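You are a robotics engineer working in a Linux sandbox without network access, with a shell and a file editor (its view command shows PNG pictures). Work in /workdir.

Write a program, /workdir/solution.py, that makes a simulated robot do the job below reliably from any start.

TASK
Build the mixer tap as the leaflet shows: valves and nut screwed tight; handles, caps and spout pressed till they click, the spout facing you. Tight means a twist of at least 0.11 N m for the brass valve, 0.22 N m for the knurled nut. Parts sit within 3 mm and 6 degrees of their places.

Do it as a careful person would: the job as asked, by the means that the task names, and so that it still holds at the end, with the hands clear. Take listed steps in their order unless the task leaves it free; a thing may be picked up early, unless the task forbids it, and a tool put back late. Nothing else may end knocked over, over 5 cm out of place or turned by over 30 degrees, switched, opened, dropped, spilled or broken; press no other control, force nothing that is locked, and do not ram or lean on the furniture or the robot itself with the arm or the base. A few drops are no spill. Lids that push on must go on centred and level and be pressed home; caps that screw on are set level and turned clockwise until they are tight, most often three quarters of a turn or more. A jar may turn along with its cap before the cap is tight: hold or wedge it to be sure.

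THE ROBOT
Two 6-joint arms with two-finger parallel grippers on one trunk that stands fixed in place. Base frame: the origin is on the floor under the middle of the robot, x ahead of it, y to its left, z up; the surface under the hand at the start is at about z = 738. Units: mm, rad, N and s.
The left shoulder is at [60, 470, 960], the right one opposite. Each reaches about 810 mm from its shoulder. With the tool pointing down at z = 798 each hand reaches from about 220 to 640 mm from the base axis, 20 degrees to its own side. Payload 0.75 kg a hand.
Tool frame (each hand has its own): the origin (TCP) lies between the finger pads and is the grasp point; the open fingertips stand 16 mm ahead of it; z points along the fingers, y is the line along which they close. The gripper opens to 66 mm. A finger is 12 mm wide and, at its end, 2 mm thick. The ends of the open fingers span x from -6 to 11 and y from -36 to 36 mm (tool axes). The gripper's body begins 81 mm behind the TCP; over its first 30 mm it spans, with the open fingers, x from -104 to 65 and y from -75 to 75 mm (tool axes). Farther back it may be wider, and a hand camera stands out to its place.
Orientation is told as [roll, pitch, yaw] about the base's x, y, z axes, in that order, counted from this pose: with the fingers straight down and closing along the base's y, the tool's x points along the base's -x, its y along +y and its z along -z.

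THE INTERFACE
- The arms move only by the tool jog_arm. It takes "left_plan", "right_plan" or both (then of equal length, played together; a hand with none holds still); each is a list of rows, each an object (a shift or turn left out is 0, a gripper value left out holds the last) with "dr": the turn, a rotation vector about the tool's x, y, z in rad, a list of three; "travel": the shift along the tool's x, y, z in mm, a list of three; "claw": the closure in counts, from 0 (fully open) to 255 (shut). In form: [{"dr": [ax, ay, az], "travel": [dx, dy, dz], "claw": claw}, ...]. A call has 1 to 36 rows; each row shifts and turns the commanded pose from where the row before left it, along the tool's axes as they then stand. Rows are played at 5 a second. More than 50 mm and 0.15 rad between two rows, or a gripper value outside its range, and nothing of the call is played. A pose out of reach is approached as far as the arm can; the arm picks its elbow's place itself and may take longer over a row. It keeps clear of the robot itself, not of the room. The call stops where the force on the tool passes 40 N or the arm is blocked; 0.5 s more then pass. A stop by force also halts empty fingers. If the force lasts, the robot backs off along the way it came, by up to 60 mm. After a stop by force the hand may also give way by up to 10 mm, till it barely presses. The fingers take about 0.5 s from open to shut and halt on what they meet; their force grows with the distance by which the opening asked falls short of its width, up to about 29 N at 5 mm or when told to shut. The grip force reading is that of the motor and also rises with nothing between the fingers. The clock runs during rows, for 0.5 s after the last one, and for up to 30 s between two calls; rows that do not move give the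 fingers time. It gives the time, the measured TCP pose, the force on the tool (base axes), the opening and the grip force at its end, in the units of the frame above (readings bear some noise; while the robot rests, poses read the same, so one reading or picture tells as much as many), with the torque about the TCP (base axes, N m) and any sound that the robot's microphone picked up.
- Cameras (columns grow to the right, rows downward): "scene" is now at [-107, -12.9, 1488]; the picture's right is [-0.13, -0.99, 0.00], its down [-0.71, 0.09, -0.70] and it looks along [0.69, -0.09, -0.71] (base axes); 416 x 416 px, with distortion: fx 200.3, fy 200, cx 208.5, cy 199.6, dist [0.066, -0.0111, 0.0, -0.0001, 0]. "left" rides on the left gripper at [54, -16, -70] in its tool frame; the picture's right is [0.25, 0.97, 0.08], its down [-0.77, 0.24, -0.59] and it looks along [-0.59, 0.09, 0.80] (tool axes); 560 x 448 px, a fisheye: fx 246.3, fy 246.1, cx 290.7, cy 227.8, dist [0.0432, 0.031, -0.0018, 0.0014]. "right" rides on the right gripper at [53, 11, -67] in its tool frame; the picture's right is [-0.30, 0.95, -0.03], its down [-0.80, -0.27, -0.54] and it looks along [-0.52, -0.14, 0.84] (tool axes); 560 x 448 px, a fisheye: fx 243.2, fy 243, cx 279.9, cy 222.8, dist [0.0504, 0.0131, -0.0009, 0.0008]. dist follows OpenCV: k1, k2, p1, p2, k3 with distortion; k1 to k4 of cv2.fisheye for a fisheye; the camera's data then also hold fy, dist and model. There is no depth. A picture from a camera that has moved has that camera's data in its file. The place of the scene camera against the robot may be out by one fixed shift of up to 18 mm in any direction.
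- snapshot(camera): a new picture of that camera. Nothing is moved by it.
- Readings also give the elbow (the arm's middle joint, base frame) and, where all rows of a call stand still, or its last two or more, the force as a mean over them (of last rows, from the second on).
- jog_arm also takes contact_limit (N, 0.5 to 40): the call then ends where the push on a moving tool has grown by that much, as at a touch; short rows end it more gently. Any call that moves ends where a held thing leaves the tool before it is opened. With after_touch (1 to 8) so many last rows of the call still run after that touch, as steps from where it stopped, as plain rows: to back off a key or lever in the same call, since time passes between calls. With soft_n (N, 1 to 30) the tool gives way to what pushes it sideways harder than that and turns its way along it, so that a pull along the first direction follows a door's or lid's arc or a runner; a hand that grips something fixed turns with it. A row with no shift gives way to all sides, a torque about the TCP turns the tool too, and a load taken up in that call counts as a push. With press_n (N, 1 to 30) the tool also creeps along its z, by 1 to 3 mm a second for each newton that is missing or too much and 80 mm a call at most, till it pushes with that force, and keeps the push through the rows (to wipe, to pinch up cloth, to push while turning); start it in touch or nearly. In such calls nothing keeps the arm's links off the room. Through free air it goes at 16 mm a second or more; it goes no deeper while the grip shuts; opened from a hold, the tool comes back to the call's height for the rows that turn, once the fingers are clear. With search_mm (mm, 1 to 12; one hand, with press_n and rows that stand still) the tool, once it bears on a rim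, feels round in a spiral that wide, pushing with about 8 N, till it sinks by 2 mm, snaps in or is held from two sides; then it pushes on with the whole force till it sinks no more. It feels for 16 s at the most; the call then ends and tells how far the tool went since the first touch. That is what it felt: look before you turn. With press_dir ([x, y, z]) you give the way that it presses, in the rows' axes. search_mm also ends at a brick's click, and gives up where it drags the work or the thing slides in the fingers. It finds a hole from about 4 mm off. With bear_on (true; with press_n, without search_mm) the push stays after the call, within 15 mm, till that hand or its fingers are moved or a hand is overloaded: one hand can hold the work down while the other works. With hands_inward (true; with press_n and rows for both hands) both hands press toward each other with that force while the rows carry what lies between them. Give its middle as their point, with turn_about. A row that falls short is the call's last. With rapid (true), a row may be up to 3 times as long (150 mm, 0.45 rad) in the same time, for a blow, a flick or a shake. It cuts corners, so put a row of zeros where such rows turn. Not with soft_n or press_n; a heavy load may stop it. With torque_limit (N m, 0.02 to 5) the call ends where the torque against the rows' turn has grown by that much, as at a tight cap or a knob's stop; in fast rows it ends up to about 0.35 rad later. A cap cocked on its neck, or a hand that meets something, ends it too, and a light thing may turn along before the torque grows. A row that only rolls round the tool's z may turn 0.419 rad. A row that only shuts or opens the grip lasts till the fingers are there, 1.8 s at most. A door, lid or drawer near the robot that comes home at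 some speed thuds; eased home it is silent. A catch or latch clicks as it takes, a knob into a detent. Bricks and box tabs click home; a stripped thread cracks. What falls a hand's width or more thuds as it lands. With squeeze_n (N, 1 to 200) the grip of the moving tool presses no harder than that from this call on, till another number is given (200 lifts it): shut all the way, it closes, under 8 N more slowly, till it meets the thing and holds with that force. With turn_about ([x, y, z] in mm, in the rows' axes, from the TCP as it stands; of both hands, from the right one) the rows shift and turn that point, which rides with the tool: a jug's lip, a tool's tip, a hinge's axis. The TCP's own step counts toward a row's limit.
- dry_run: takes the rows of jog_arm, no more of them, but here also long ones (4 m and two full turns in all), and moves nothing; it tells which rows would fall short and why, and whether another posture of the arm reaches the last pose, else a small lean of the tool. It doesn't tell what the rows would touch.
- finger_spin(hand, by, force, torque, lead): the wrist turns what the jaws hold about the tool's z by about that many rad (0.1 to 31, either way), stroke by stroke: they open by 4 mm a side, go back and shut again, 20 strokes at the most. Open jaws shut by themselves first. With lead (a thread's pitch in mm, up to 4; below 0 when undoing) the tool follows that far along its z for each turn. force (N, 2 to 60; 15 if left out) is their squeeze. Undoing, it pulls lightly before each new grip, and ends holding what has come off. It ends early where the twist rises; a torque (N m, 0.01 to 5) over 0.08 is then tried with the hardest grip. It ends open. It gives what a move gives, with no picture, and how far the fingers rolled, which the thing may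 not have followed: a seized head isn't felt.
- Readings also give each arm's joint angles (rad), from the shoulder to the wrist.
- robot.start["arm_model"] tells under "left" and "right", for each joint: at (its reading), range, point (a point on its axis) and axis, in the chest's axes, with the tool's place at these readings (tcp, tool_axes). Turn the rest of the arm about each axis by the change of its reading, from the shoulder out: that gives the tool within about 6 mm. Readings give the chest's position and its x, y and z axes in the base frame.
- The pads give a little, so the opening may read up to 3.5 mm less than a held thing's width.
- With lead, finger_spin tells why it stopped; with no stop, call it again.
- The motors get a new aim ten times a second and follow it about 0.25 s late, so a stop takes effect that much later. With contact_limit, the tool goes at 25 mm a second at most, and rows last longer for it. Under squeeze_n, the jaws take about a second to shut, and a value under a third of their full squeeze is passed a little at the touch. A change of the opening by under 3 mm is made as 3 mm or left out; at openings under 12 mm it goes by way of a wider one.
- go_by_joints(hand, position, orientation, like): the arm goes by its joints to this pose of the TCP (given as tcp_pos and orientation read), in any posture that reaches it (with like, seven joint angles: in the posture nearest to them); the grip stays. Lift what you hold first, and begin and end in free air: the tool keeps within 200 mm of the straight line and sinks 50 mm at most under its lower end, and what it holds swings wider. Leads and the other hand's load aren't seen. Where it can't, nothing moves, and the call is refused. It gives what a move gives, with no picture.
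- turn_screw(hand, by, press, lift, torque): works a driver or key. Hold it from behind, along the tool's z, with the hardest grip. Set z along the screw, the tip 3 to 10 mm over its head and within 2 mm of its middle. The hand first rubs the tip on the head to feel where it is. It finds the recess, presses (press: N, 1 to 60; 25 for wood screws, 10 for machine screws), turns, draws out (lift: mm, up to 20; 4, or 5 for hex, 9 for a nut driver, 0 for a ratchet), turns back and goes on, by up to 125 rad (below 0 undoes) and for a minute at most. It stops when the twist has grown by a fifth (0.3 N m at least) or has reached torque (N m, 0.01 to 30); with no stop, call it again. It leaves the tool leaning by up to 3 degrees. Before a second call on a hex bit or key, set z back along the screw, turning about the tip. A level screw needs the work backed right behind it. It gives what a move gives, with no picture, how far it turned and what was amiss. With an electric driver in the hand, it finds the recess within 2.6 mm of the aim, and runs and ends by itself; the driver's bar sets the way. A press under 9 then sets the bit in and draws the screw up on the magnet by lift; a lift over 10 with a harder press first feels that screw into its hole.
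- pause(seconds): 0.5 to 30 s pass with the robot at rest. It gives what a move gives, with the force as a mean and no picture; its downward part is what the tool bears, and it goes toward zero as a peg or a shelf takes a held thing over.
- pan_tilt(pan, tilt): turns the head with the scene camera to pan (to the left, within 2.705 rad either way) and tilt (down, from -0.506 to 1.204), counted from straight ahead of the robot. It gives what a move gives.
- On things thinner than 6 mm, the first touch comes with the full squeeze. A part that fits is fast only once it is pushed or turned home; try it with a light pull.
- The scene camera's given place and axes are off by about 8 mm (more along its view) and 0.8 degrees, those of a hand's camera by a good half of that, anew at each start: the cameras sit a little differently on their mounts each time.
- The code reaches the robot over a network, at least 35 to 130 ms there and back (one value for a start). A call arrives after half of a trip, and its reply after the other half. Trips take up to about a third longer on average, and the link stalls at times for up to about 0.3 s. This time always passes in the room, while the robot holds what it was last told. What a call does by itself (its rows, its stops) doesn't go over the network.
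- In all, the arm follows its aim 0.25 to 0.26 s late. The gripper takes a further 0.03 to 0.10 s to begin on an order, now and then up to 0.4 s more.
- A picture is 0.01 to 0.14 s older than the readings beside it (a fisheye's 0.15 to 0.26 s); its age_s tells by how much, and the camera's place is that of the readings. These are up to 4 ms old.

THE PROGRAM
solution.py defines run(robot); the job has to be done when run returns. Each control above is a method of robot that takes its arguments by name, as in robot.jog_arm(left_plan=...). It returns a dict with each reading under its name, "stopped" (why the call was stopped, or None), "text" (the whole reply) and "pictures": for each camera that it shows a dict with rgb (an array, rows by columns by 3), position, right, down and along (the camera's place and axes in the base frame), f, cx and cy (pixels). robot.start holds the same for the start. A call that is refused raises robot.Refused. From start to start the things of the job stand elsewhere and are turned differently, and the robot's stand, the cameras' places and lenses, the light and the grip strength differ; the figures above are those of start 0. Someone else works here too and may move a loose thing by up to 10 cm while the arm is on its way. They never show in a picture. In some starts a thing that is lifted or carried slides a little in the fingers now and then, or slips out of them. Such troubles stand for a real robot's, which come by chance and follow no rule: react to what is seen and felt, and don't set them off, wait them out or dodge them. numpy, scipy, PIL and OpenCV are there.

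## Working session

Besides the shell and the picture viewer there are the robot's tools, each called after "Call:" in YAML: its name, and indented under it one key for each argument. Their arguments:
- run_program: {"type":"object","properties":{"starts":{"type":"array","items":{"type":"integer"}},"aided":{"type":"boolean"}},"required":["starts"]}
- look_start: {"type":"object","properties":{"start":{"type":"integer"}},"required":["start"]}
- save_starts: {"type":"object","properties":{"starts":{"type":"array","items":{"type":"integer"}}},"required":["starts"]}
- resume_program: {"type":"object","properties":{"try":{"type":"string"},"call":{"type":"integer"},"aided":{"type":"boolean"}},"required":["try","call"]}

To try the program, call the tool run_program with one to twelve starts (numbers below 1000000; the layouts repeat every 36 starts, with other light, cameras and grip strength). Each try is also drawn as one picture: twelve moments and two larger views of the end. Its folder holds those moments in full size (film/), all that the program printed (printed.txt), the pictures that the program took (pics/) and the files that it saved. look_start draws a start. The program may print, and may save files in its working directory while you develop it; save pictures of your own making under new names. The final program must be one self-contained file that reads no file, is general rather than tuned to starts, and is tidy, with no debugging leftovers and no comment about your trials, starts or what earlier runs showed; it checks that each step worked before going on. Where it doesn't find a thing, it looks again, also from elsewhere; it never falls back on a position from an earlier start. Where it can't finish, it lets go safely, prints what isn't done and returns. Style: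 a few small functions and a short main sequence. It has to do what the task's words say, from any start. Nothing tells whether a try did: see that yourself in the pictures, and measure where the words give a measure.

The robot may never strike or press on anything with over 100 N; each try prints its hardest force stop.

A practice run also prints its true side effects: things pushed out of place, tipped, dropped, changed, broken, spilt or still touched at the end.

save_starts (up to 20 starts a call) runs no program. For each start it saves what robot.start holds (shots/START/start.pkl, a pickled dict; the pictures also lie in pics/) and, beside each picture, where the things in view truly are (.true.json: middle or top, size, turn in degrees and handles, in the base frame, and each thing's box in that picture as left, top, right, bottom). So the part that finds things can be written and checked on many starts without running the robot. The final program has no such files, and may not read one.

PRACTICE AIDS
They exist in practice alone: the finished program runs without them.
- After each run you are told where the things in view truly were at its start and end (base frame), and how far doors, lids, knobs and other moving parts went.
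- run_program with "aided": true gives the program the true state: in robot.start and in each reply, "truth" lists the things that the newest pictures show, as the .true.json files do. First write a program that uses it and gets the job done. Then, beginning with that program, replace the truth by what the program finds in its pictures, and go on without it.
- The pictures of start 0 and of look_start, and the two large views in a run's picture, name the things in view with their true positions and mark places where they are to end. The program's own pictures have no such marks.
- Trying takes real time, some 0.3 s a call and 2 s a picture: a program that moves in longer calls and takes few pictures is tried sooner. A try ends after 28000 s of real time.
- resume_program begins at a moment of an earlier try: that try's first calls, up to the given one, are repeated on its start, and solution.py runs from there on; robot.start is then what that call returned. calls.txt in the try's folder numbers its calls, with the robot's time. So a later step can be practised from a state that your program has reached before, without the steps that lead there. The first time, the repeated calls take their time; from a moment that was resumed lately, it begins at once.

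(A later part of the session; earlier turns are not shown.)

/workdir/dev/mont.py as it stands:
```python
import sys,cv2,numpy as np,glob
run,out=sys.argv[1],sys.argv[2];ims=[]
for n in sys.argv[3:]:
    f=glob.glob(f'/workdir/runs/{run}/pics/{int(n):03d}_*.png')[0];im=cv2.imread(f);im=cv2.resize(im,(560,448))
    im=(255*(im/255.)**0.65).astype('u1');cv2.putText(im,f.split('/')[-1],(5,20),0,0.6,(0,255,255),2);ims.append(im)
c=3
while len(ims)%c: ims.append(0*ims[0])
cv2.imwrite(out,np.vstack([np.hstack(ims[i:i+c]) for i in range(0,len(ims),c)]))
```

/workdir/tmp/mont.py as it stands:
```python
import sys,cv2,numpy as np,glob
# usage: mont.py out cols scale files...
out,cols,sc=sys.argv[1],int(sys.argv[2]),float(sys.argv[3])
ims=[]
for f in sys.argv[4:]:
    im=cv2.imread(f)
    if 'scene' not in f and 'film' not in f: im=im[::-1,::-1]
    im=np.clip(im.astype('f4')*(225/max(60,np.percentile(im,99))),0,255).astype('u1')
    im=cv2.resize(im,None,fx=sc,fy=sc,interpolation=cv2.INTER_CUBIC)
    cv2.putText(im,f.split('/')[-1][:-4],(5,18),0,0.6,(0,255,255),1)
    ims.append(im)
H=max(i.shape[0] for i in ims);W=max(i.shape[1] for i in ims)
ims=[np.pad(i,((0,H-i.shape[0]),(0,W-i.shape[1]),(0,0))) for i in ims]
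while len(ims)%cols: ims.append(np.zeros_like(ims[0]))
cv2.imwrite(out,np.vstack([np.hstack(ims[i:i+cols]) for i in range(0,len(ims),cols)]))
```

```bash
cd /workdir; cat src/d_arm.py src/e_world.py
```

```text
# ---------------------------------------------------------------- arms

UPPER_ARM, FOREARM, WRIST = (59.55, 0, 300), 300, 199.7
JOINT_RANGE = np.array([(-2.5, 2.5), (-0.9, 1.17), (0.42, 2.7), (-2.2, 2.2), (0.3, 2.12), (-3, 3)])
JOINT_STIFFNESS = 170e3
WIDEST = 66
ROOM = 26
REST = {"travel": [0, 0, 0]}


def lattice(xs, ys, zs):
    return np.array(list(product(xs, ys, zs)), float)


GRIPPER_POINTS = np.vstack([lattice(np.linspace(-27, 25, 5), np.linspace(-76, 76, 11), (-97, -73)),
                            lattice(np.linspace(-104, -44, 5), (-24, -8, 8, 24), (-135, -115, -95)),
                            lattice((38, 53, 68), np.linspace(-30, 30, 5), (-82, -58)),
                            lattice((-38, 0, 38), (-38, 0, 38), (-130, -165, -200, -235))])
TRUNK = solid(lattice((0, 180), (-700, 700), (600, 836)))
FOREARM_POINTS = lattice([28], (-28, 0, 28), range(75, 301, 25))
FINGER_POINTS = np.unique(np.vstack([np.linspace(a, b, 7) for a, b in combinations(FINGER[0], 2)]
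                                    + [FINGER[1]]).round(), axis=0)


def hand_points(width):
    return np.vstack([GRIPPER_POINTS] + [apply(f, FINGER_POINTS) for f in finger_frames(width)])


class Ear:
    """Notes when something clicks home."""
    clicked = False

    def hear(self, reply):
        self.clicked |= any(word in reply["text"].partition("heard")[2] for word in ("snap", "click"))
        return reply


class Arm:
    """One arm. Its true joint angles are the readings plus a bias that the pictures reveal.

    The joints stick, so each is aimed ahead of its goal by the friction in the way it is to move.
    """

    def __init__(self, robot, ear, side):
        self.robot, self.ear, self.side = robot, ear, side
        self.sign = 1 if side == "left" else -1
        self.shoulder = np.array([60.0, 470 * self.sign, 960])
        self.home = at(270, 470 * self.sign, 1020) @ DOWN
        self.bias, self.trim, self.lead = np.zeros(6), np.zeros((2, 6)), np.zeros(6)
        self.held, self.hold, self.busy = None, np.eye(4), False
        self.read(robot.start)
        self.aim = self.angles
        self.mount = inv(self.tool) @ View(robot.start["pictures"][side]).frame

    @property
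    def joints(self):
        return self.angles + self.bias

    @property
    def tool(self):
        return self.forward(self.joints)

    @property
    def from_home(self):
        return norm((self.tool - self.home)[:3, 3])

    def elbow(self, q):
        return pose([0, 0, q[0], *self.shoulder]) @ ry(q[1]) @ pose([0, q[2], 0, *UPPER_ARM])

    def forward(self, q):
        return self.elbow(q) @ pose([0, 0, q[3], 0, 0, FOREARM]) @ ry(q[4]) @ pose([0, 0, q[5], 0, 0, WRIST])

    def hull(self, q, points):
        """Where these points of the tool frame and the forearm's underside are."""
        return np.vstack([apply(self.forward(q), points), apply(self.elbow(q), FOREARM_POINTS)])

    def gaps(self, q, points, obstacles, most):
        """The hull's distances from the obstacles and, by the readings, from the robot's own trunk."""
        return np.minimum(obstacles.distance(self.hull(q, points), most),
                          TRUNK.distance(self.hull(q - self.bias, points), most))

    def inverse(self, tool):
        """The joint angles for a pose, or for a stack of poses."""
        x, y, z = np.moveaxis(tool[..., :3, 3] - WRIST * tool[..., :3, 2] - self.shoulder, -1, 0)
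        upper, kink = norm(UPPER_ARM), np.arctan2(UPPER_ARM[0], UPPER_ARM[2])
        bend = np.arccos(np.clip((x * x + y * y + z * z - upper ** 2 - FOREARM ** 2)
                                 / (2 * upper * FOREARM), -1, 1))
        swing = np.arctan2(y, x)
        lean = (np.arctan2(np.hypot(x, y), z)
                - np.arctan2(FOREARM * np.sin(bend), upper + FOREARM * np.cos(bend)))
        ahead, left, up, _ = np.moveaxis(tool, (-2, -1), (0, 1))
        level = (ahead + 1j * left) * np.exp(-1j * swing)
        steep = (up + 1j * level.real) * np.exp(-1j * (lean + bend))
        return np.stack([swing, lean - kink, bend + kink, np.arctan2(level[2].imag, steep[2].imag),
                         np.arccos(steep[2].real.clip(-1, 1)),
                         np.arctan2(steep[1].real, -steep[0].real)], -1)

    def reaches(self, tool):
        q = self.inverse(tool)
        inside = (q - self.bias > JOINT_RANGE[:, 0]) & (q - self.bias < JOINT_RANGE[:, 1])
        return (inside & (np.abs(q) < 3.06)).all(-1)

    def read(self, reply):
        turn = Rotation.from_euler("xyz", reply[f"{self.side}_orientation"]).as_rotvec()
        self.angles = self.inverse(pose([*turn, *reply[f"{self.side}_tcp_pos"]]) @ DOWN)
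        self.posture = list(reply[f"{self.side}_joint angles"])
        self.width = reply[f"{self.side}_width"]
        self.force = np.array(reply[f"{self.side}_contact_force"])
        self.twist = reply[f"{self.side}_wrist_torque"][2]
        self.stopped = reply.get("stopped")
        self.ear.hear(reply)
        if self.stopped:
            self.aim = self.angles

    def anchor(self):
        """Command the present pose outright, so that the aim is known. Needs free air."""
        self.aim = self.angles + self.friction(self.angles)[0]
        aim = self.forward(self.aim) @ DOWN
        angles = Rotation.from_matrix(aim[:3, :3]).as_euler("xyz")
        self.read(self.robot.go_by_joints(hand=self.side, position=list(aim[:3, 3]),
                                          orientation=list(angles), like=self.posture))

    def jog(self, rows, **options):
        for first in range(0, len(rows), 36):
            plan = {f"{self.side}_plan": rows[first:first + 36]}
            self.read(self.robot.jog_arm(**plan, **options))
            if self.stopped:
                return

    def rows_to(self, aim):
        start, end = self.forward(self.aim), self.forward(aim)
        turn, way = turn_of(inv(start) @ end), (inv(start) @ end)[:3, 3]
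        count = 1 + int(max(norm(turn) / 0.145, norm(way) / 48))
        self.aim = aim
        return [{"dr": list(turn / count),
                 "travel": list(apply(pose([*(-turn * i / count), 0, 0, 0]), way / count))}
                for i in range(count)]

    def friction(self, q):
        """Middle and half width of the band within which the aim does not move a joint."""
        reach = norm(self.forward(q)[:2, 3] - self.shoulder[:2])
        return self.trim + np.array([(0, 2 - 0.054 * reach, -4, 0, 0, 0),
                                     (3, 8 + 0.019 * reach, 7, 2, 3.5, 2)]) / 1000

    def give(self, q, push):
        """How far the aim must lie beyond these angles for the tool to push down that hard."""
        height = np.array([self.forward(q + d)[2, 3] for d in 1e-4 * np.eye(7, 6, -1)])
        return push * (height[0] - height[1:]) / 1e-4 / JOINT_STIFFNESS

    def rows_along(self, path, push):
        """Rows that lead through these joint angles, and come to rest."""
        last, rows = self.joints, []
        middle, band = self.friction(last)
        self.lead = ((self.aim - self.angles - middle) / band).clip(-1, 1)
        for q in path:
            middle, band = self.friction(q)
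            self.lead, last = (self.lead + (q - last) / 0.001).clip(-1, 1), q
            rows += self.rows_to(q - self.bias + middle + self.lead * band + self.give(q, push))
        return rows + [REST] * 2

    def follow(self, path, push=None):
        """Go through these joint angles. With no push given, the way is free: learn from the miss."""
        self.jog(self.rows_along(path, push or 0))
        if push is None:
            if self.stopped:
                raise Failed(f"the arm was stopped ({self.stopped})")
            miss = (path[-1] - self.joints).clip(-0.008, 0.008) * (np.abs(self.lead) > 0.9)
            self.trim += 0.3 * miss, np.maximum(0.15 * miss * self.lead, 0.001 - self.friction(path[-1])[1])

    def straight(self, start, end, step):
        count = 1 + int(max(norm((end - start)[:3, 3]), 300 * norm(turn_of(inv(start) @ end))) / step)
        return [self.inverse(between(start, end, (i + 1) / count)) for i in range(count)]

    def move(self, goal, step=8, push=None):
        self.follow(self.straight(self.tool, goal, step), push)

    def run_in(self, start, goal, push=None):
        """Go to start, and from there to the goal with each joint moving steadily one way."""
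        first, last = self.inverse(start), self.inverse(goal)
        before = first - np.copysign(0.004, last - first + 1e-4)
        self.follow(self.straight(self.tool, start, 8) + [before, before, first]
                    + self.straight(start, goal, 3), push)

    def settle(self, start, goal, within):
        """Repeat a run-in until it ends that near the goal; tells how near it got."""
        for _ in range(4):
            self.run_in(start, goal)
            miss = norm((apply(goal, (0, 0, 20)) - apply(self.tool, (0, 0, 20))) * (1, 1, 0.5))
            if miss < within:
                break
        return miss

    def roll(self, angle, step, **options):
        count = 1 + int(abs(angle) / step)
        self.aim = self.aim + (0, 0, 0, 0, 0, angle)
        self.jog([{"dr": [0, 0, angle / count]}] * count, **options)

    def relax(self):
        self.jog(self.rows_to(self.angles + self.friction(self.angles)[0]))

    def open(self, width=WIDEST):
        self.jog([{"claw": int(np.clip((WIDEST - width) / WIDEST * 255, 0, 255))}, REST])

    def shut(self):
        self.open(0)

    def view(self):
        return View(self.ear.hear(self.robot.snapshot(camera=self.side))["pictures"][self.side])


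class Route:
    """Finds joint angles that lead an arm to a goal without touching anything."""

    def __init__(self, arm, points, obstacles, goal):
        self.arm, self.points, self.obstacles = arm, points, obstacles
        self.limits = (JOINT_RANGE + arm.bias[:, None]).T
        self.ends = arm.joints, np.clip(arm.inverse(goal), *self.limits)
        self.top = max(arm.tool[2, 3], goal[2, 3])

    def gap(self, q):
        return self.arm.gaps(q, self.points, self.obstacles, ROOM + 2).min()

    def steps(self, first, last):
        way = (self.arm.forward(last) - self.arm.forward(first))[:3, 3]
        return list(np.linspace(first, last, 3 + 2 * int(max(np.abs(last - first).max() / 0.11, norm(way) / 32))))

    def across(self, first, last, least):
        """The way on which all joints move evenly, if it has the more room the farther it is from its ends."""
        path = self.steps(first, last)
        more = 2 * np.arange(len(path)) - 3
        rooms = np.minimum(self.gap(first) + more, self.gap(last) + more[::-1]).clip(least, ROOM)
        return all(self.gap(q) > room for q, room in zip(path, rooms)) and path[2::2]

    def climb(self, q, rise):
        tool, least = self.arm.forward(q), min(6, self.gap(q) - 1)
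        path = np.clip([q] + self.arm.straight(tool, at(0, 0, self.top + rise - tool[2, 3]) @ tool, 20), *self.limits)
        return all(self.gap(q) > least for q in path) and list(path)

    def plain(self):
        """The direct way, or one that leads up, across and down."""
        path = self.across(*self.ends, 10)
        for rise in (15, 40, 70, 110, 160, 220):
            if not path:
                up, down = (self.climb(q, rise) for q in self.ends)
                over = up and down and self.across(up[-1], down[-1], 17)
                path = over and up[1:] + over[:-1] + down[::-1]
        return path

    def grow(self, tree, target):
        """Lengthen the nearest of a tree's paths; gives that path if it gets to the target."""
        path = min(tree, key=lambda path: norm((path[-1] - target) * (5, 5, 4, 2, 2, 1)))
        least = min(17, self.gap(path[0]) - 1)
        for q in self.steps(path[-1], target)[1:]:
            if self.gap(q) <= min(17, least + len(path) / 2):
                return None
            path = path + [q]
            tree.append(path)
        return path

    def winding(self):
        """A way on which two random trees from both ends meet."""
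        trees, chance = [[[q]] for q in self.ends], np.random.default_rng(0)
        for i in range(1500):
            via = np.clip(chance.normal(self.ends[i % 2], 0.4), *self.limits)
            if self.arm.forward(via)[2, 3] > self.top:
                out, back = (self.grow(tree, via) for tree in trees)
                if out and back:
                    return out[1:] + back[-2::-1]
        raise Failed("no free way for the arm")
# ---------------------------------------------------------------- the work place

BOARD, SCALE, BODY = slice(12, 16), 16, slice(17, 20)
TABLE = solid(lattice((-900, 900), (-500, 500), (-60, -12)))
LEAFLET = solid([(x, y, z) for x in (-300, 300)
                 for y, z in ((185, -12), (265, 260), (450, 260), (450, -12))])
HOLDER = (345, 20.5, 2)
SPOUT_SPACE = solid(lattice((-16, 16), (-110, 12), (95, 190)))


@dataclass(eq=False)
class Part:
    """seat is its pose on the body, once it is there; fast tells that it is screwed or pressed home."""
    kind: str
    colour: str
    frame: np.ndarray
    seat: np.ndarray = None
    fast: bool = False


def flat(x, y, z, yaw, scale=1.0):
    return pose([0, 0, yaw, x, y, z]) @ scaled(scale)


def find_flat(view, kind, places, sigmas):
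    """The best fit of a level thing near any of these (x, y, z, yaw, scale)."""
    def fit_at(place):
        return Fit([(view, view.outline(SHAPES[kind], flat(*place)))],
                   lambda x: [inv(view.frame) @ flat(*x)], place, spread_of(sigmas))
    guesses = [pair for place in places for pair in list(zip(*fit_at(place).guesses(5000, 1.4)))[:3]]
    guesses.sort(key=lambda pair: -pair[1])
    return max((fit_at(x).refine(x, (5, 3, 2)) for x, _ in guesses[:16]), key=lambda fit: fit.support)


class World:
    """What is known: a Kalman filter over both arms' biases, board, scale and body, and the parts."""

    def __init__(self, robot):
        self.robot, self.ear = robot, Ear()
        self.arms = [Arm(robot, self.ear, side) for side in ("left", "right")]
        self.state = np.zeros(20)
        self.spread = np.zeros((20, 20))
        self.parts = []
        self.berth, self.retries = None, 0

    @property
    def scale(self):
        return self.state[SCALE]

    @property
    def board(self):
        return flat(*self.state[BOARD])

    @property
    def body(self):
        x, y, yaw = self.state[BODY]
        return flat(x, y, self.board[2, 3], yaw)

    @property
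    def table(self):
        return self.board if self.berth is None else self.berth

    def other(self, arm):
        return self.arms[arm is self.arms[0]]

    def at(self, x, y, z):
        """A shift by nominal lengths."""
        return at(x * self.scale, y * self.scale, z * self.scale)

    def shape(self, kind, frame):
        return SHAPES[kind].moved(frame @ scaled(self.scale))

    def standing(self, *but):
        """The parts that no hand holds, but for the named ones."""
        return [part for part in self.parts if part not in (*but, *(arm.held for arm in self.arms))]

    def loose(self, kind, colour):
        parts = [part for part in self.parts if (part.kind, part.colour) == (kind, colour) and part.seat is None]
        if not parts:
            raise Failed(f"no {kind} is in sight")
        return parts

    def solids(self, *but):
        """All that stands on the table, but for the named things."""
        things = [(kind, getattr(self, kind)) for kind in ("board", "body") if kind not in but]
        things += [(part.kind, part.frame) for part in self.standing(*but)]
        return Shape(solids=[piece for thing in things for piece in self.shape(*thing).solids])

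    def obstacles(self, *but):
        spouts = [SPOUT_SPACE.moved(part.frame) for part in self.standing(*but) if part.kind == "spout"]
        return join([self.solids(*but), (TABLE + LEAFLET).moved(self.table), *spouts])

    def overview(self, attempt):
        """Start afresh: find the board and the body roughly, with the head's camera."""
        if attempt:
            self.robot.pan_tilt(pan=0.25 * np.sin(2.4 * attempt), tilt=0.85)
        view = View(self.robot.snapshot(camera="scene")["pictures"]["scene"])
        places = [(x, y, 750, -pi / 2, 0.96) for x in (380, 480, 580) for y in range(-360, 361, 120)]
        board = find_flat(view, "board", places, (40, 50, 3, 0.1, 0.025))
        x, y, z, _, scale = board.x
        body = find_flat(view, "body", [(x, y, z, i * pi / 12, scale) for i in range(24)],
                         (60, 90, 0.1, 0.1, 0.001))
        if min(board.support, body.support) < 0.4:
            raise Failed("the board and the body are not in sight")
        bias = [0.018, 0.008, 0.008, 0.045, 0.035, 0.055]
        spread = spread_of(bias, bias, 20, 18, 8, 0.02, 0.025, 20, 18, 0.03)
        spread[[12, 13, 17, 18], [17, 18, 12, 13]] = 380, 310, 380, 310
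        self.adopt(np.r_[self.state[:12], board.x, body.x[:2], body.x[3]], spread)
        self.read_labels([view])
        # Till it has been looked for, the spout counts as standing in its holder, to keep the arms off it.
        self.parts = self.parts or [Part("spout", "chrome", self.board @ self.at(*HOLDER))]

    def read_labels(self, views):
        """The body's outline hardly tells front from back, but its red and blue labels do."""
        spots = lattice((-15, -5, 5, 15), (-6, 0, 6), [24.5])
        front = 0
        for view, x, y in product(views, (-80, 80), (-42, 42)):
            points = apply(self.body @ scaled(self.scale), spots + (x, y, 0))
            front -= np.sign(x) * view.shows(points, self.solids()) @ view.values(view.image, points) @ (1, 0, -1)
        self.adopt(self.state + np.eye(20)[19] * pi * (front < 0), self.spread)

    def shifted(self, board, body):
        """Take note that the board and the body were moved to about there."""
        state = self.state.copy()
        state[[12, 13, 15]], state[BODY] = [(*frame[:2, 3], yaw_of(frame)) for frame in (board, body)]
        self.adopt(state, self.spread + spread_of(np.zeros(12), 3, 3, 0, 0.01, 0, 4, 4, 0.04))

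    def adopt(self, state, spread):
        """Take on a new estimate; the parts on the board and on the body go along."""
        before = inv(self.board)
        self.state, self.spread = state, spread
        for part in self.parts:
            if part.seat is not None:
                part.frame = self.body @ part.seat
            elif (np.abs(apply(before, middle_of(self, part))[:2]) < np.multiply((390, 150), self.scale)).all():
                part.frame = self.board @ before @ part.frame

    def locate(self, arm, view, wide):
        """Work out where a hand's picture was taken, and learn from it. False if it can't."""
        own = slice(0, 6) if arm.side == "left" else slice(6, 12)

        def place(bias):
            tool = arm.forward(arm.angles + bias)
            view.frame = tool @ arm.mount
            view.cover = join(FINGER_SOLID.moved(tool @ frame @ at(dx, dy, 0))
                              for frame in finger_frames(arm.width) for dx, dy in ((1, 1), (-1, -1)))
            if arm.held:
                view.cover += self.shape(arm.held.kind, tool @ arm.hold @ at(0, 0, -1) @ scaled(1.08))

        def frames(x):
            camera = inv(arm.forward(arm.angles + x[own] + x[20:]) @ arm.mount)
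            return [camera @ flat(*x[12:17]), camera @ flat(x[17], x[18], x[14], x[19], x[SCALE])]

        def amiss(found):
            return len(found) > 80 and found.mean() < 0.3

        place(self.state[own])
        outlines = [(view, view.outline(SHAPES[kind], frame @ scaled(self.scale), self.solids(kind)))
                    for kind, frame in (("board", self.board), ("body", self.body))]
        spread = spread_of(np.zeros(12), 0.5, 0.5, 0, 0.001, 0, 1.5, 1.5, 0.01, [0.003] * 3, [0.005] * 3)
        spread[:20, :20] += self.spread
        fit = Fit(outlines, frames, np.r_[self.state, np.zeros(6)], spread)
        fit = fit.search(20000, 6) if wide else fit.search(500, 1)
        for i, shift in enumerate(((22, 22, 0, 0.035, 0, 0, 0, 0), (0, 0, 0, 0, 0, 20, 20, 0.12))):
            if wide and amiss(fit.found[i]):
                loose = spread_of(np.zeros(12), shift, np.zeros(6))
                moved = Fit(outlines, frames, fit.x, fit.covariance + loose).search(20000, 6)
                fit = Fit(outlines, frames, fit.mean, fit.spread + loose).refine(moved.x)
        located = fit.support > 0.4 and not any(map(amiss, fit.found))
        if located:
            self.adopt(fit.x[:20], fit.covariance[:20, :20])
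            arm.bias = fit.x[own] + fit.x[20:]
        place(arm.bias)
        return located

    def look(self, arm, wide=False):
        view = arm.view()
        view.located = self.locate(arm, view, wide) or (not wide and self.locate(arm, view, True))
        return view

    def load_points(self, arm):
        """Points on the hand and on what it holds, in the tool frame."""
        points = hand_points(arm.width)
        if arm.held:
            edges = self.shape(arm.held.kind, arm.hold).edges
            points = np.vstack([points, edges[::len(edges) // 200 * 2 + 1, 0]])
        return points

    def route(self, arm, goal):
        return Route(arm, self.load_points(arm), self.obstacles(), goal)

    def travel(self, arm, goal):
        """Bring an arm to the goal, after sending the other one out of its way."""
        other = self.other(arm)
        if goal is not arm.home and not other.busy and other.from_home > 60:
            self.travel(other, other.home)
        route = self.route(arm, goal)
        arm.follow(route.plain() or route.winding())

    def park(self):
        """Bring both arms home, and open the empty hands."""
        for arm in sorted(self.arms, key=lambda arm: arm.from_home):
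            if arm.from_home > 60:
                self.travel(arm, arm.home)
            if not arm.held:
                arm.open()
```

```bash
cd /workdir; python dev/mont.py 058_start248 tmp/m248.png 883 886 897 909 933 934; sed -n 75,183p src/b_shapes.py; cat dev/lab.py; ls runs/058_start262/pics/*.png | sed 's/.*\///' | tr '\n' ' '
```

```text
def oblong(x, y, half_x, half_y):
    return np.array([(-1, -1), (1, -1), (1, 1), (-1, 1)]) * (half_x, half_y) + (x, y)


def slab(corners, low, high, step):
    return solid([(*c, z) for c in corners for z in (low, high)]) + loop(corners, high, step)


def prism(corners, low, high, step):
    uprights = join(line((*c, low), (*c, high)) for c in corners)
    return slab(corners, low, high, step) + loop(corners, low, step) + uprights


def around(count, radius=1.0, z=0.0, phase=0.0):
    angle = np.arange(count) * 2 * pi / count + phase
    return np.c_[radius * np.cos(angle), radius * np.sin(angle), np.full(count, z)]


def rim(radius, z):
    count = int(np.clip(2.4 * radius, 14, 40))
    none = around(count, 0)
    return Shape(np.stack([around(count, radius, z), around(count, phase=pi / 2), none, none], 1))


def turned(profile, step=3.5):
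    """A convex solid of revolution with its side lines, from pairs of radius and height."""
    points, samples = np.array([(radius, 0, z) for radius, z in profile], float), []
    normals = np.cross((0, 1, 0), np.diff(points, axis=0))
    for start, end, normal in zip(points, points[1:], normals):
        samples += [(point, way, apply(rz(-pi / 32), normal), apply(rz(pi / 32), normal))
                    for point, way, _, _ in line(start, end, step).edges]
    samples += [(point, (0, 1, 0), *pair) for point, *pair in zip(points[1:], normals, normals[1:])]
    return (join(Shape(samples).moved(rz(i * pi / 16)) for i in range(32))
            + solid(np.vstack([around(20, radius, z) for radius, z in profile])))


def barrel(radius, low, high):
    return turned([(radius, low), (radius, high)])


def sleeve(radius, bore, low, high):
    return barrel(radius, low, high) + rim(radius, high) + rim(bore, high)


def board_shape():
    socket = sleeve(16.8, 10.1, 0, 13.5)
    cap_seat = barrel(13.2, 0, 12.2) + rim(13.2, 12.2)
    ring_seat = Shape(solids=barrel(17, 0, 8).solids)
    fixtures = [(socket, -190, 0), (socket, 190, 0), (cap_seat, -270, -95), (cap_seat, 270, -95),
                (ring_seat, -190, -95), (ring_seat, 190, -95),
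                (barrel(8.6, 0, 14) + rim(8.6, 14), -275, -10),
                (barrel(16.8, 0, 30) + rim(16.8, 0) + rim(16.8, 30), 345, 20)]
    plate = oblong(0, 0, 390, 150)
    return (slab(plate, -12, 0, 12) + loop(plate, -12, 12)
            + join(shape.moved(at(x, y, 0)) for shape, x, y in fixtures))


def body_shape():
    deck = np.vstack([around(16, 27, phase=-pi / 2)[:9, :2] + (83, 0),
                      [(-100, 27), (-107, 24), (-110, 17), (-110, -17), (-107, -24), (-100, -27)]])
    ends = join(sleeve(13.3, 9.9, 50, 61).moved(at(x, 0, 0)) + loop(oblong(x, -42, 25, 9), 24.8)
                for x in (-80, 80))
    return (prism(oblong(0, 0, 129.8, 54.8), 0.2, 24.3, 7) + slab(deck, 24, 48.7, 8)
            + sleeve(16, 13.2, 50, 84.6) + ends)


def handle_shape():
    spoke = turned([(3.55, 12), (3.55, 18)], 2) + turned([(3.55, 18), (4.9, 22), (4.9, 26.5), (2.8, 28.6)], 1.5)
    return (sleeve(12, 6.9, 0, 25) + rim(12, 0)
            + join(spoke.moved(rz(i * pi / 2) @ at(0, 0, 14.2) @ ry(pi / 2)) for i in range(4)))


def spout_shape():
    bend = join(barrel(9.1, -7.5, 7.5).moved(at(0, -48, 129.5) @ rx(a) @ at(0, 48, 0))
                for a in (np.arange(10) + 0.5) * pi / 10)
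    outlet = barrel(11, 105.5, 122) + rim(11, 105.5) + rim(11, 122) + barrel(9.1, 122, 129.5)
    return (barrel(9.2, 0, 28.5) + rim(9.2, 0) + barrel(13, 28.5, 31.7) + rim(13, 31.7) + rim(9.4, 31.8)
            + barrel(9.1, 31.7, 129.5) + bend + outlet.moved(at(0, -96, 0)))


SHAPES = {
    "board": board_shape(),
    "body": body_shape(),
    "ring": barrel(22.7, 0, 7) + rim(22.7, 0) + rim(22.7, 7) + rim(21.3, 9) + rim(14, 9),
    "valve": (barrel(8.9, 0, 11) + rim(8.7, 0) + prism(around(6, 12.5)[:, :2], 11, 25.5, 3.5)
              + barrel(7.9, 26, 31) + rim(7.9, 31) + barrel(3.9, 31, 54) + rim(3.7, 54)),
    "cover": barrel(18.4, 0, 25) + rim(18.5, 0) + rim(18.4, 25) + rim(15.3, 28) + rim(4.5, 28),
    "bush": (barrel(12.4, 0, 20) + rim(12.4, 0) + rim(9.7, 0) + rim(16, 20)
             + sleeve(16, 9.7, 20, 28)),
    "nut": barrel(21.3, 0, 22) + rim(21.3, 0) + rim(17, 0) + rim(19.7, 24.5) + rim(10.5, 24.5),
    "handle": handle_shape(),
    "cap": barrel(6, 0, 4.3) + rim(6, 0) + barrel(10.3, 4.3, 12.5) + rim(10.3, 4.3) + rim(10.3, 12.5),
    "spout": spout_shape(),
}

# One finger in the tool frame, with y counted from its pad: two solids and its sharpest edges.
FINGER = [[(8.5, 0, 16), (8.5, 1.8, 16), (-1, 0, 16), (-1, 1.8, 16),
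           (-27, 7, -54), (22, 7, -54), (20, 27, -41), (-22, 27, -41)],
          [(16, 19, -23), (18, 33, -28), (22, 42, -42), (24, 42, -85), (24, 7, -85),
           (-30, 7, -85), (-30, 42, -85), (-27, 7, -50), (-22, 40, -42), (-17, 19, -23)]]
FINGER_SOLID = join(solid(corners) for corners in FINGER)
FINGER_BACK = line((8.7, 2.6, 14), (17.1, 20.5, -27))
FINGER_PAD = line((7.5, 0.1, 15.9), (0, -0.2, 15.1), 1.8) + line((-1.6, 0, 14), (-26.1, 6.9, -53.9))


def finger_frames(width):
    return [np.diag([1.0, side, 1, 1]) @ at(0, width / 2, 0) for side in (-1, 1)]
import sys,pickle,os,time,traceback
import tap
from tap import *
np.set_printoptions(precision=1,suppress=True,linewidth=190)
NAME={'trim ring':'ring','nylon bush':'bush','knurled nut':'nut','valve cover':'cover','red cap':'cap','blue cap':'cap','cross handle':'handle','brass valve':'valve','curved spout':'spout'}
OUT=None;W=[None]
def P(*a):
    global OUT
    if OUT is None: OUT=open('out.txt','w')
    print(f'[{Rob.n}]',*[round(float(x),2) if isinstance(x,(float,np.floating)) else x for x in a],file=OUT,flush=True)
class Rob:
    n=0;truth=[];last=None;t=0
    def __init__(s,robot,n=0): s.r=robot;s.start=robot.start;s.Refused=robot.Refused;Rob.n=n;Rob.truth=robot.start.get('truth',[]);s.seen=list(Rob.truth)
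    def __getattr__(s,name):
        def call(**kw):
            r=getattr(s.r,name)(**kw);Rob.n+=1;Rob.last=r;Rob.t=r.get('t',Rob.t)
            if 'truth' in r: Rob.truth=r['truth'];s.seen+=r['truth']
            extra=[l for l in r['text'].split('\n') if not l.startswith(('t:','left_','right_','chest','head','left joints','right joints','stops so far','truth'))] if name!='snapshot' else []
            if extra: P('   >>',name,' / '.join(extra).split('; the commanded')[0][:230])
            return r
        return call
def keep(w,tag,*more):
    r=w.robot;w.robot=None
    for a in w.arms: a.robot=None
    pickle.dump((Rob.n,w,*more),open(f'state_{tag}.pkl','wb'));w.robot=r
    for a in w.arms: a.robot=r
def restore(robot,path):
    n,w=pickle.load(open(path,'rb'))[:2];w.robot=Rob(robot,n);W[0]=w
    w.ear=Ear()
    for a in w.arms: a.robot=w.robot;a.ear=w.ear
    return w
def true_parts(w):
    seen=w.robot.seen;b=[t for t in seen if t['name']=='tap parts board'][-1];off=w.board[:3,3]-[*b['centre'][:2],b['foot_top_z'][0]+12*w.scale];out=[]
    for t in seen[::-1]:
        k=NAME.get(t['name'])
        if not k: continue
        if k=='spout': F=w.board@w.at(345,20.5,2)@rz(np.radians(t['yaw']-b['yaw']))@rx(.05)
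        else: F=at(*(t['centre']+off))@rz(np.radians(t['yaw']))@rx(np.radians(t['tilt']))@w.at(0,0,-KINDS[k].height/2)
        same=[p for p in out if p.kind==k]
        if len(same)<KINDS[k].count and all(norm((p.frame-F)[:3,3])>25 for p in same): out.append(Part(k,t['name'].split()[0] if k in('cap','valve') else 'chrome' if k=='spout' else 'grey',F))
    return out
def rel(name,near=None):
    """truth of a thing in the body's frame"""
    b=[t for t in Rob.truth if t['name']=='tap body']
    if not b: return ''
    b=b[0];B=inv(at(*b['centre'][:2],b['foot_top_z'][0])@rz(np.radians(b['yaw'])));s=b['size'][0]/260
    L=[(apply(B,[*t['centre'][:2],t['foot_top_z'][0]])/s,t['yaw']-b['yaw'],t['tilt']) for t in Rob.truth if NAME.get(t['name'])==name]
    if near is not None: L=sorted(L,key=lambda l:norm(l[0][:2]-near[:2]))[:1]
    return 'T'+' '.join(f'{l[0]} y{l[1]:.0f} t{l[2]}' for l in L)
def show(M): return np.r_[M[:3,3],np.degrees(turn_of(M))]
def onbody(w,F):
    M=inv(w.body)@F;return f'{M[:3,3]/w.scale} y{np.degrees(yaw_of(M)):.0f} t{np.degrees(np.arccos(M[2,2].clip(-1,1))):.1f}'
def where(w,p,F=None):
    F=p.frame if F is None else F;return f'{p.kind} {onbody(w,F)} '+rel(p.kind,(inv(w.body)@F)[:3,3])
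def inhand(a): return where(W[0],a.held,a.tool@a.hold) if a.held else ''
def hook(name,before=None,after=None,owner=tap):
    f=getattr(owner,name)
    def g(*a,**k):
        if before: before(*a,**k)
        t=time.process_time();r=f(*a,**k);g.cpu=time.process_time()-t
        if after: after(r,*a,**k)
        return r
    setattr(owner,name,g)
def tb(): return [(t['centre'][:2],t['yaw'],t['tilt']) for t in Rob.truth if t['name'] in('tap body','tap parts board')]
def lean(M): return int(round(np.degrees(np.arccos(np.clip(-M[2,2],-1,1)))))
def instrument():
    tap.print=lambda *a:P('!!',*a)
    hook('__init__',after=lambda r,w,robot:W.__setitem__(0,w),owner=World)
    hook('locate',after=lambda r,w,a,v,wide:r or P('   locate failed'),owner=World)
    hook('winding',after=lambda r,*a:P('   winding',len(r)),owner=Route)
    hook('fit_mount',after=lambda r,*a:P('calibrate',r[1]))
    hook('mount',before=lambda w,k,c,x:(P('==',k,x,'t',Rob.t),keep(w,Rob.n)))
    hook('face_front',before=lambda w:(P('== body t',Rob.t),keep(w,Rob.n)))
    est=lambda w:(w.state[17:19],np.degrees(wrap(w.state[19])),w.state[12:14],np.degrees(wrap(w.state[15])),tb())
    hook('plan_turn',before=lambda w,a:keep(w,Rob.n),after=lambda r,w,a:P('turn',np.degrees(a),'from',(inv(w.board)@w.body)[:2,3],'to',(inv(w.board)@r[0][-1])[:2,3],r[0][-1][:2,3],[p.kind for p in r[1]]))
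    hook('slide_board',before=lambda w,g:P('slide by',(g-w.board)[:2,3],'to',g[:2,3]),after=lambda r,w,g:P('slid',*est(w)))
    hook('carry_body',after=lambda r,w,*a:P('carried',*est(w)))
    hook('follow',after=lambda r,a,path,push=None:push and push<0 and P('   pull',push,a.force,a.twist,a.width,(a.tool-a.forward(path[-1]))[:2,3],a.tool[2,3]),owner=Arm)
    hook('relax',before=lambda a:norm(a.force)>18 and P('   relax from',a.force,a.twist,a.width),owner=Arm)
    hook('pick',before=lambda w,c:P('pick',c.arm.side,'cost',c.cost,'leans',lean(c.part.frame@c.grip),lean(c.frame@c.grip),where(w,c.part)),after=lambda r,w,c:P('   got',c.arm.width-c.width,show(c.grip@c.arm.hold)))
    hook('best_relay',after=lambda r,w,*a:P('relay to',onbody(w,r.frame),'cpu',tap.best_relay.cpu))
    hook('refit',after=lambda r,w,p,v,s:len(v)<=3 and (P('   refit',r,where(w,p)),keep(w,Rob.n)))
    hook('refit_hold',after=lambda r,w,a,v,h:(P('   hold',r,a.hold[:3,3],inhand(a)),keep(w,Rob.n)))
    hook('lower',after=lambda r,a,g,s,e:P('   lower',r,'of',s,a.force,inhand(a)))
    hook('push_home',after=lambda r,a,m:P('   push',a.ear.clicked,a.force,inhand(a)))
    hook('shut',after=lambda r,a:P('   shut',a.width,Rob.last[a.side+'_gripper_force'],a.force),owner=Arm)
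    hook('inspect',after=lambda r,w,a,p:P('   level',r-KINDS[p.kind].level,p.fast))
    hook('roll',after=lambda r,a,ang,*x,**k:ang>0 and P('   roll',ang,a.angles[5],'tw',a.twist,a.width,a.force),owner=Arm)
    def saveviews(r,w,*a):
        P('survey',len(r),w.state[12:]);keep(w,f'survey{Rob.n}',[(v.lens,v.frame,v.cover) for v in r],true_parts(w) if Rob.truth else None,w.robot.seen[-600:])
    hook('survey',after=saveviews)
    def found(r,w,V):
        M=MERIT;T=true_parts(w) if Rob.truth else [];tl=lambda p:np.degrees(np.arccos(p.frame[2,2].clip(-1,1)))
        def one(p):
            t=min([t for t in T if t.kind==p.kind] or [p],key=lambda t:norm(middle_of(w,t)-middle_of(w,p)));d=norm(middle_of(w,t)-middle_of(w,p))
            return f'{p.kind[:3]}{M.get(id(p),0)*100:.0f}'+(f't{tl(p):.0f}' if tl(p)>5 else '')+('S' if p.seat is not None else '')+(f'(BAD d{d:.0f} t{tl(t):.0f})' if d>8 or abs(tl(t)-tl(p))>9 else '')
        P('found',len(w.parts),*[one(p) for p in w.parts if id(p) in M or (p.kind=='spout' and p.seat is None)],'cpu',round(tap.find_parts.cpu));keep(w,Rob.n)
    MERIT={};hook('accept',before=lambda w,f,l:MERIT.update({id(p):m for m,p in f}))
    hook('find_parts',after=found)
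def go(robot,state=None,first=0):
    instrument()
    try:
        if state is None: return tap.run(Rob(robot))
        w=restore(robot,'/workdir/runs/'+state)
        if first<0: tap.persist(w,tap.face_front)
        for s in STEPS[max(first,0):]: tap.persist(w,tap.mount,*s)
        tap.persist(w,tap.put_back)
        for a in w.arms: w.travel(a,a.home)
    except Exception: P('!! CRASH',traceback.format_exc())
    finally: P('END t',Rob.t,'cpu',time.process_time())
000_left.png 000_right.png 000_scene.png 005_left.png 007_left.png 009_left.png 014_right.png 016_right.png 018_right.png 024_scene.png 027_left.png 029_left.png 032_left.png 034_left.png 037_left.png 039_left.png 042_left.png 044_left.png 047_left.png 049_left.png 051_left.png 054_left.png 056_left.png 060_right.png 063_right.png 065_right.png 068_right.png 071_right.png 073_right.png 076_right.png 078_right.png 081_right.png 083_right.png 085_right.png 088_right.png 090_right.png 096_left.png 102_right.png 121_left.png 122_right.png 127_right.png 129_right.png 137_right.png 149_right.png 151_right.png 168_left.png 170_left.png 172_left.png 174_left.png 176_left.png 178_left.png 181_left.png 183_left.png 185_left.png 187_left.png 189_left.png 191_left.png 193_left.png 197_right.png 199_right.png 201_right.png 203_right.png 205_right.png 208_right.png 210_right.png 212_right.png 214_right.png 216_right.png 218_right.png 220_right.png 223_right.png 228_right.png 254_right.png 257_right.png 259_right.png 265_right.png 268_right.png 278_right.png 281_right.png 283_right.png 290_right.png 292_right.png 305_right.png 309_left.png 311_left.png 319_left.png 321_left.png 332_left.png 337_right.png 339_right.png 412_right.png 423_left.png 425_left.png 427_left.png 429_left.png 431_left.png 433_left.png 435_left.png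 438_left.png 440_left.png 442_left.png 444_left.png 446_left.png 448_left.png 451_right.png 453_right.png 455_right.png 457_right.png 459_right.png 461_right.png 463_right.png 466_right.png 468_right.png 470_right.png 472_right.png 474_right.png 476_right.png 488_left.png 490_left.png 492_left.png 494_left.png 496_left.png 498_left.png 500_left.png 502_left.png 504_left.png 506_left.png 508_left.png 510_left.png 512_left.png 516_right.png 518_right.png 520_right.png 522_right.png 524_right.png 526_right.png 528_right.png 530_right.png 532_right.png 534_right.png 536_right.png 538_right.png 540_right.png 552_left.png 554_left.png 556_left.png 558_left.png 560_left.png 562_left.png 564_left.png 566_left.png 568_left.png 570_left.png 572_left.png 574_left.png 576_left.png 580_right.png 582_right.png 584_right.png 586_right.png 588_right.png 590_right.png 592_right.png 594_right.png 596_right.png 598_right.png 600_right.png 602_right.png 604_right.png 616_left.png 618_left.png 620_left.png 622_left.png 624_left.png 626_left.png 628_left.png 630_left.png 632_left.png 634_left.png 636_left.png 638_left.png 640_left.png 644_right.png 646_right.png 648_right.png 650_right.png 652_right.png 654_right.png 656_right.png 658_right.png 660_right.png 662_right.png 664_right.png 666_right.png 668_right.png 680_left.png 682_left.png 684_left.png 686_left.png 688_left.png 690_left.png 692_left.png 694_left.png 696_left.png 698_left.png 700_left.png 702_left.png 704_left.png 707_right.png 709_right.png 711_right.png 714_right.png 716_right.png 718_right.png 720_right.png 722_right.png 724_right.png 726_right.png 728_right.png 730_right.png 732_right.png 744_left.png 746_left.png 748_left.png 750_left.png 752_left.png 754_left.png 756_left.png 758_left.png 760_left.png 762_left.png 764_left.png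 766_left.png 768_left.png 771_right.png 773_right.png 775_right.png 777_right.png 779_right.png 781_right.png 783_right.png 785_right.png 788_right.png 790_right.png 792_right.png 794_right.png 796_right.png 807_left.png 809_left.png 811_left.png 813_left.png 815_left.png 817_left.png 819_left.png 821_left.png 823_left.png 825_left.png 828_left.png 830_left.png 832_left.png 835_right.png 837_right.png 839_right.png 841_right.png 843_right.png 845_right.png 847_right.png 849_right.png 851_right.png 853_right.png 855_right.png 857_right.png 859_right.png 864_left.png 869_right.png 885_left.png 886_right.png 
```

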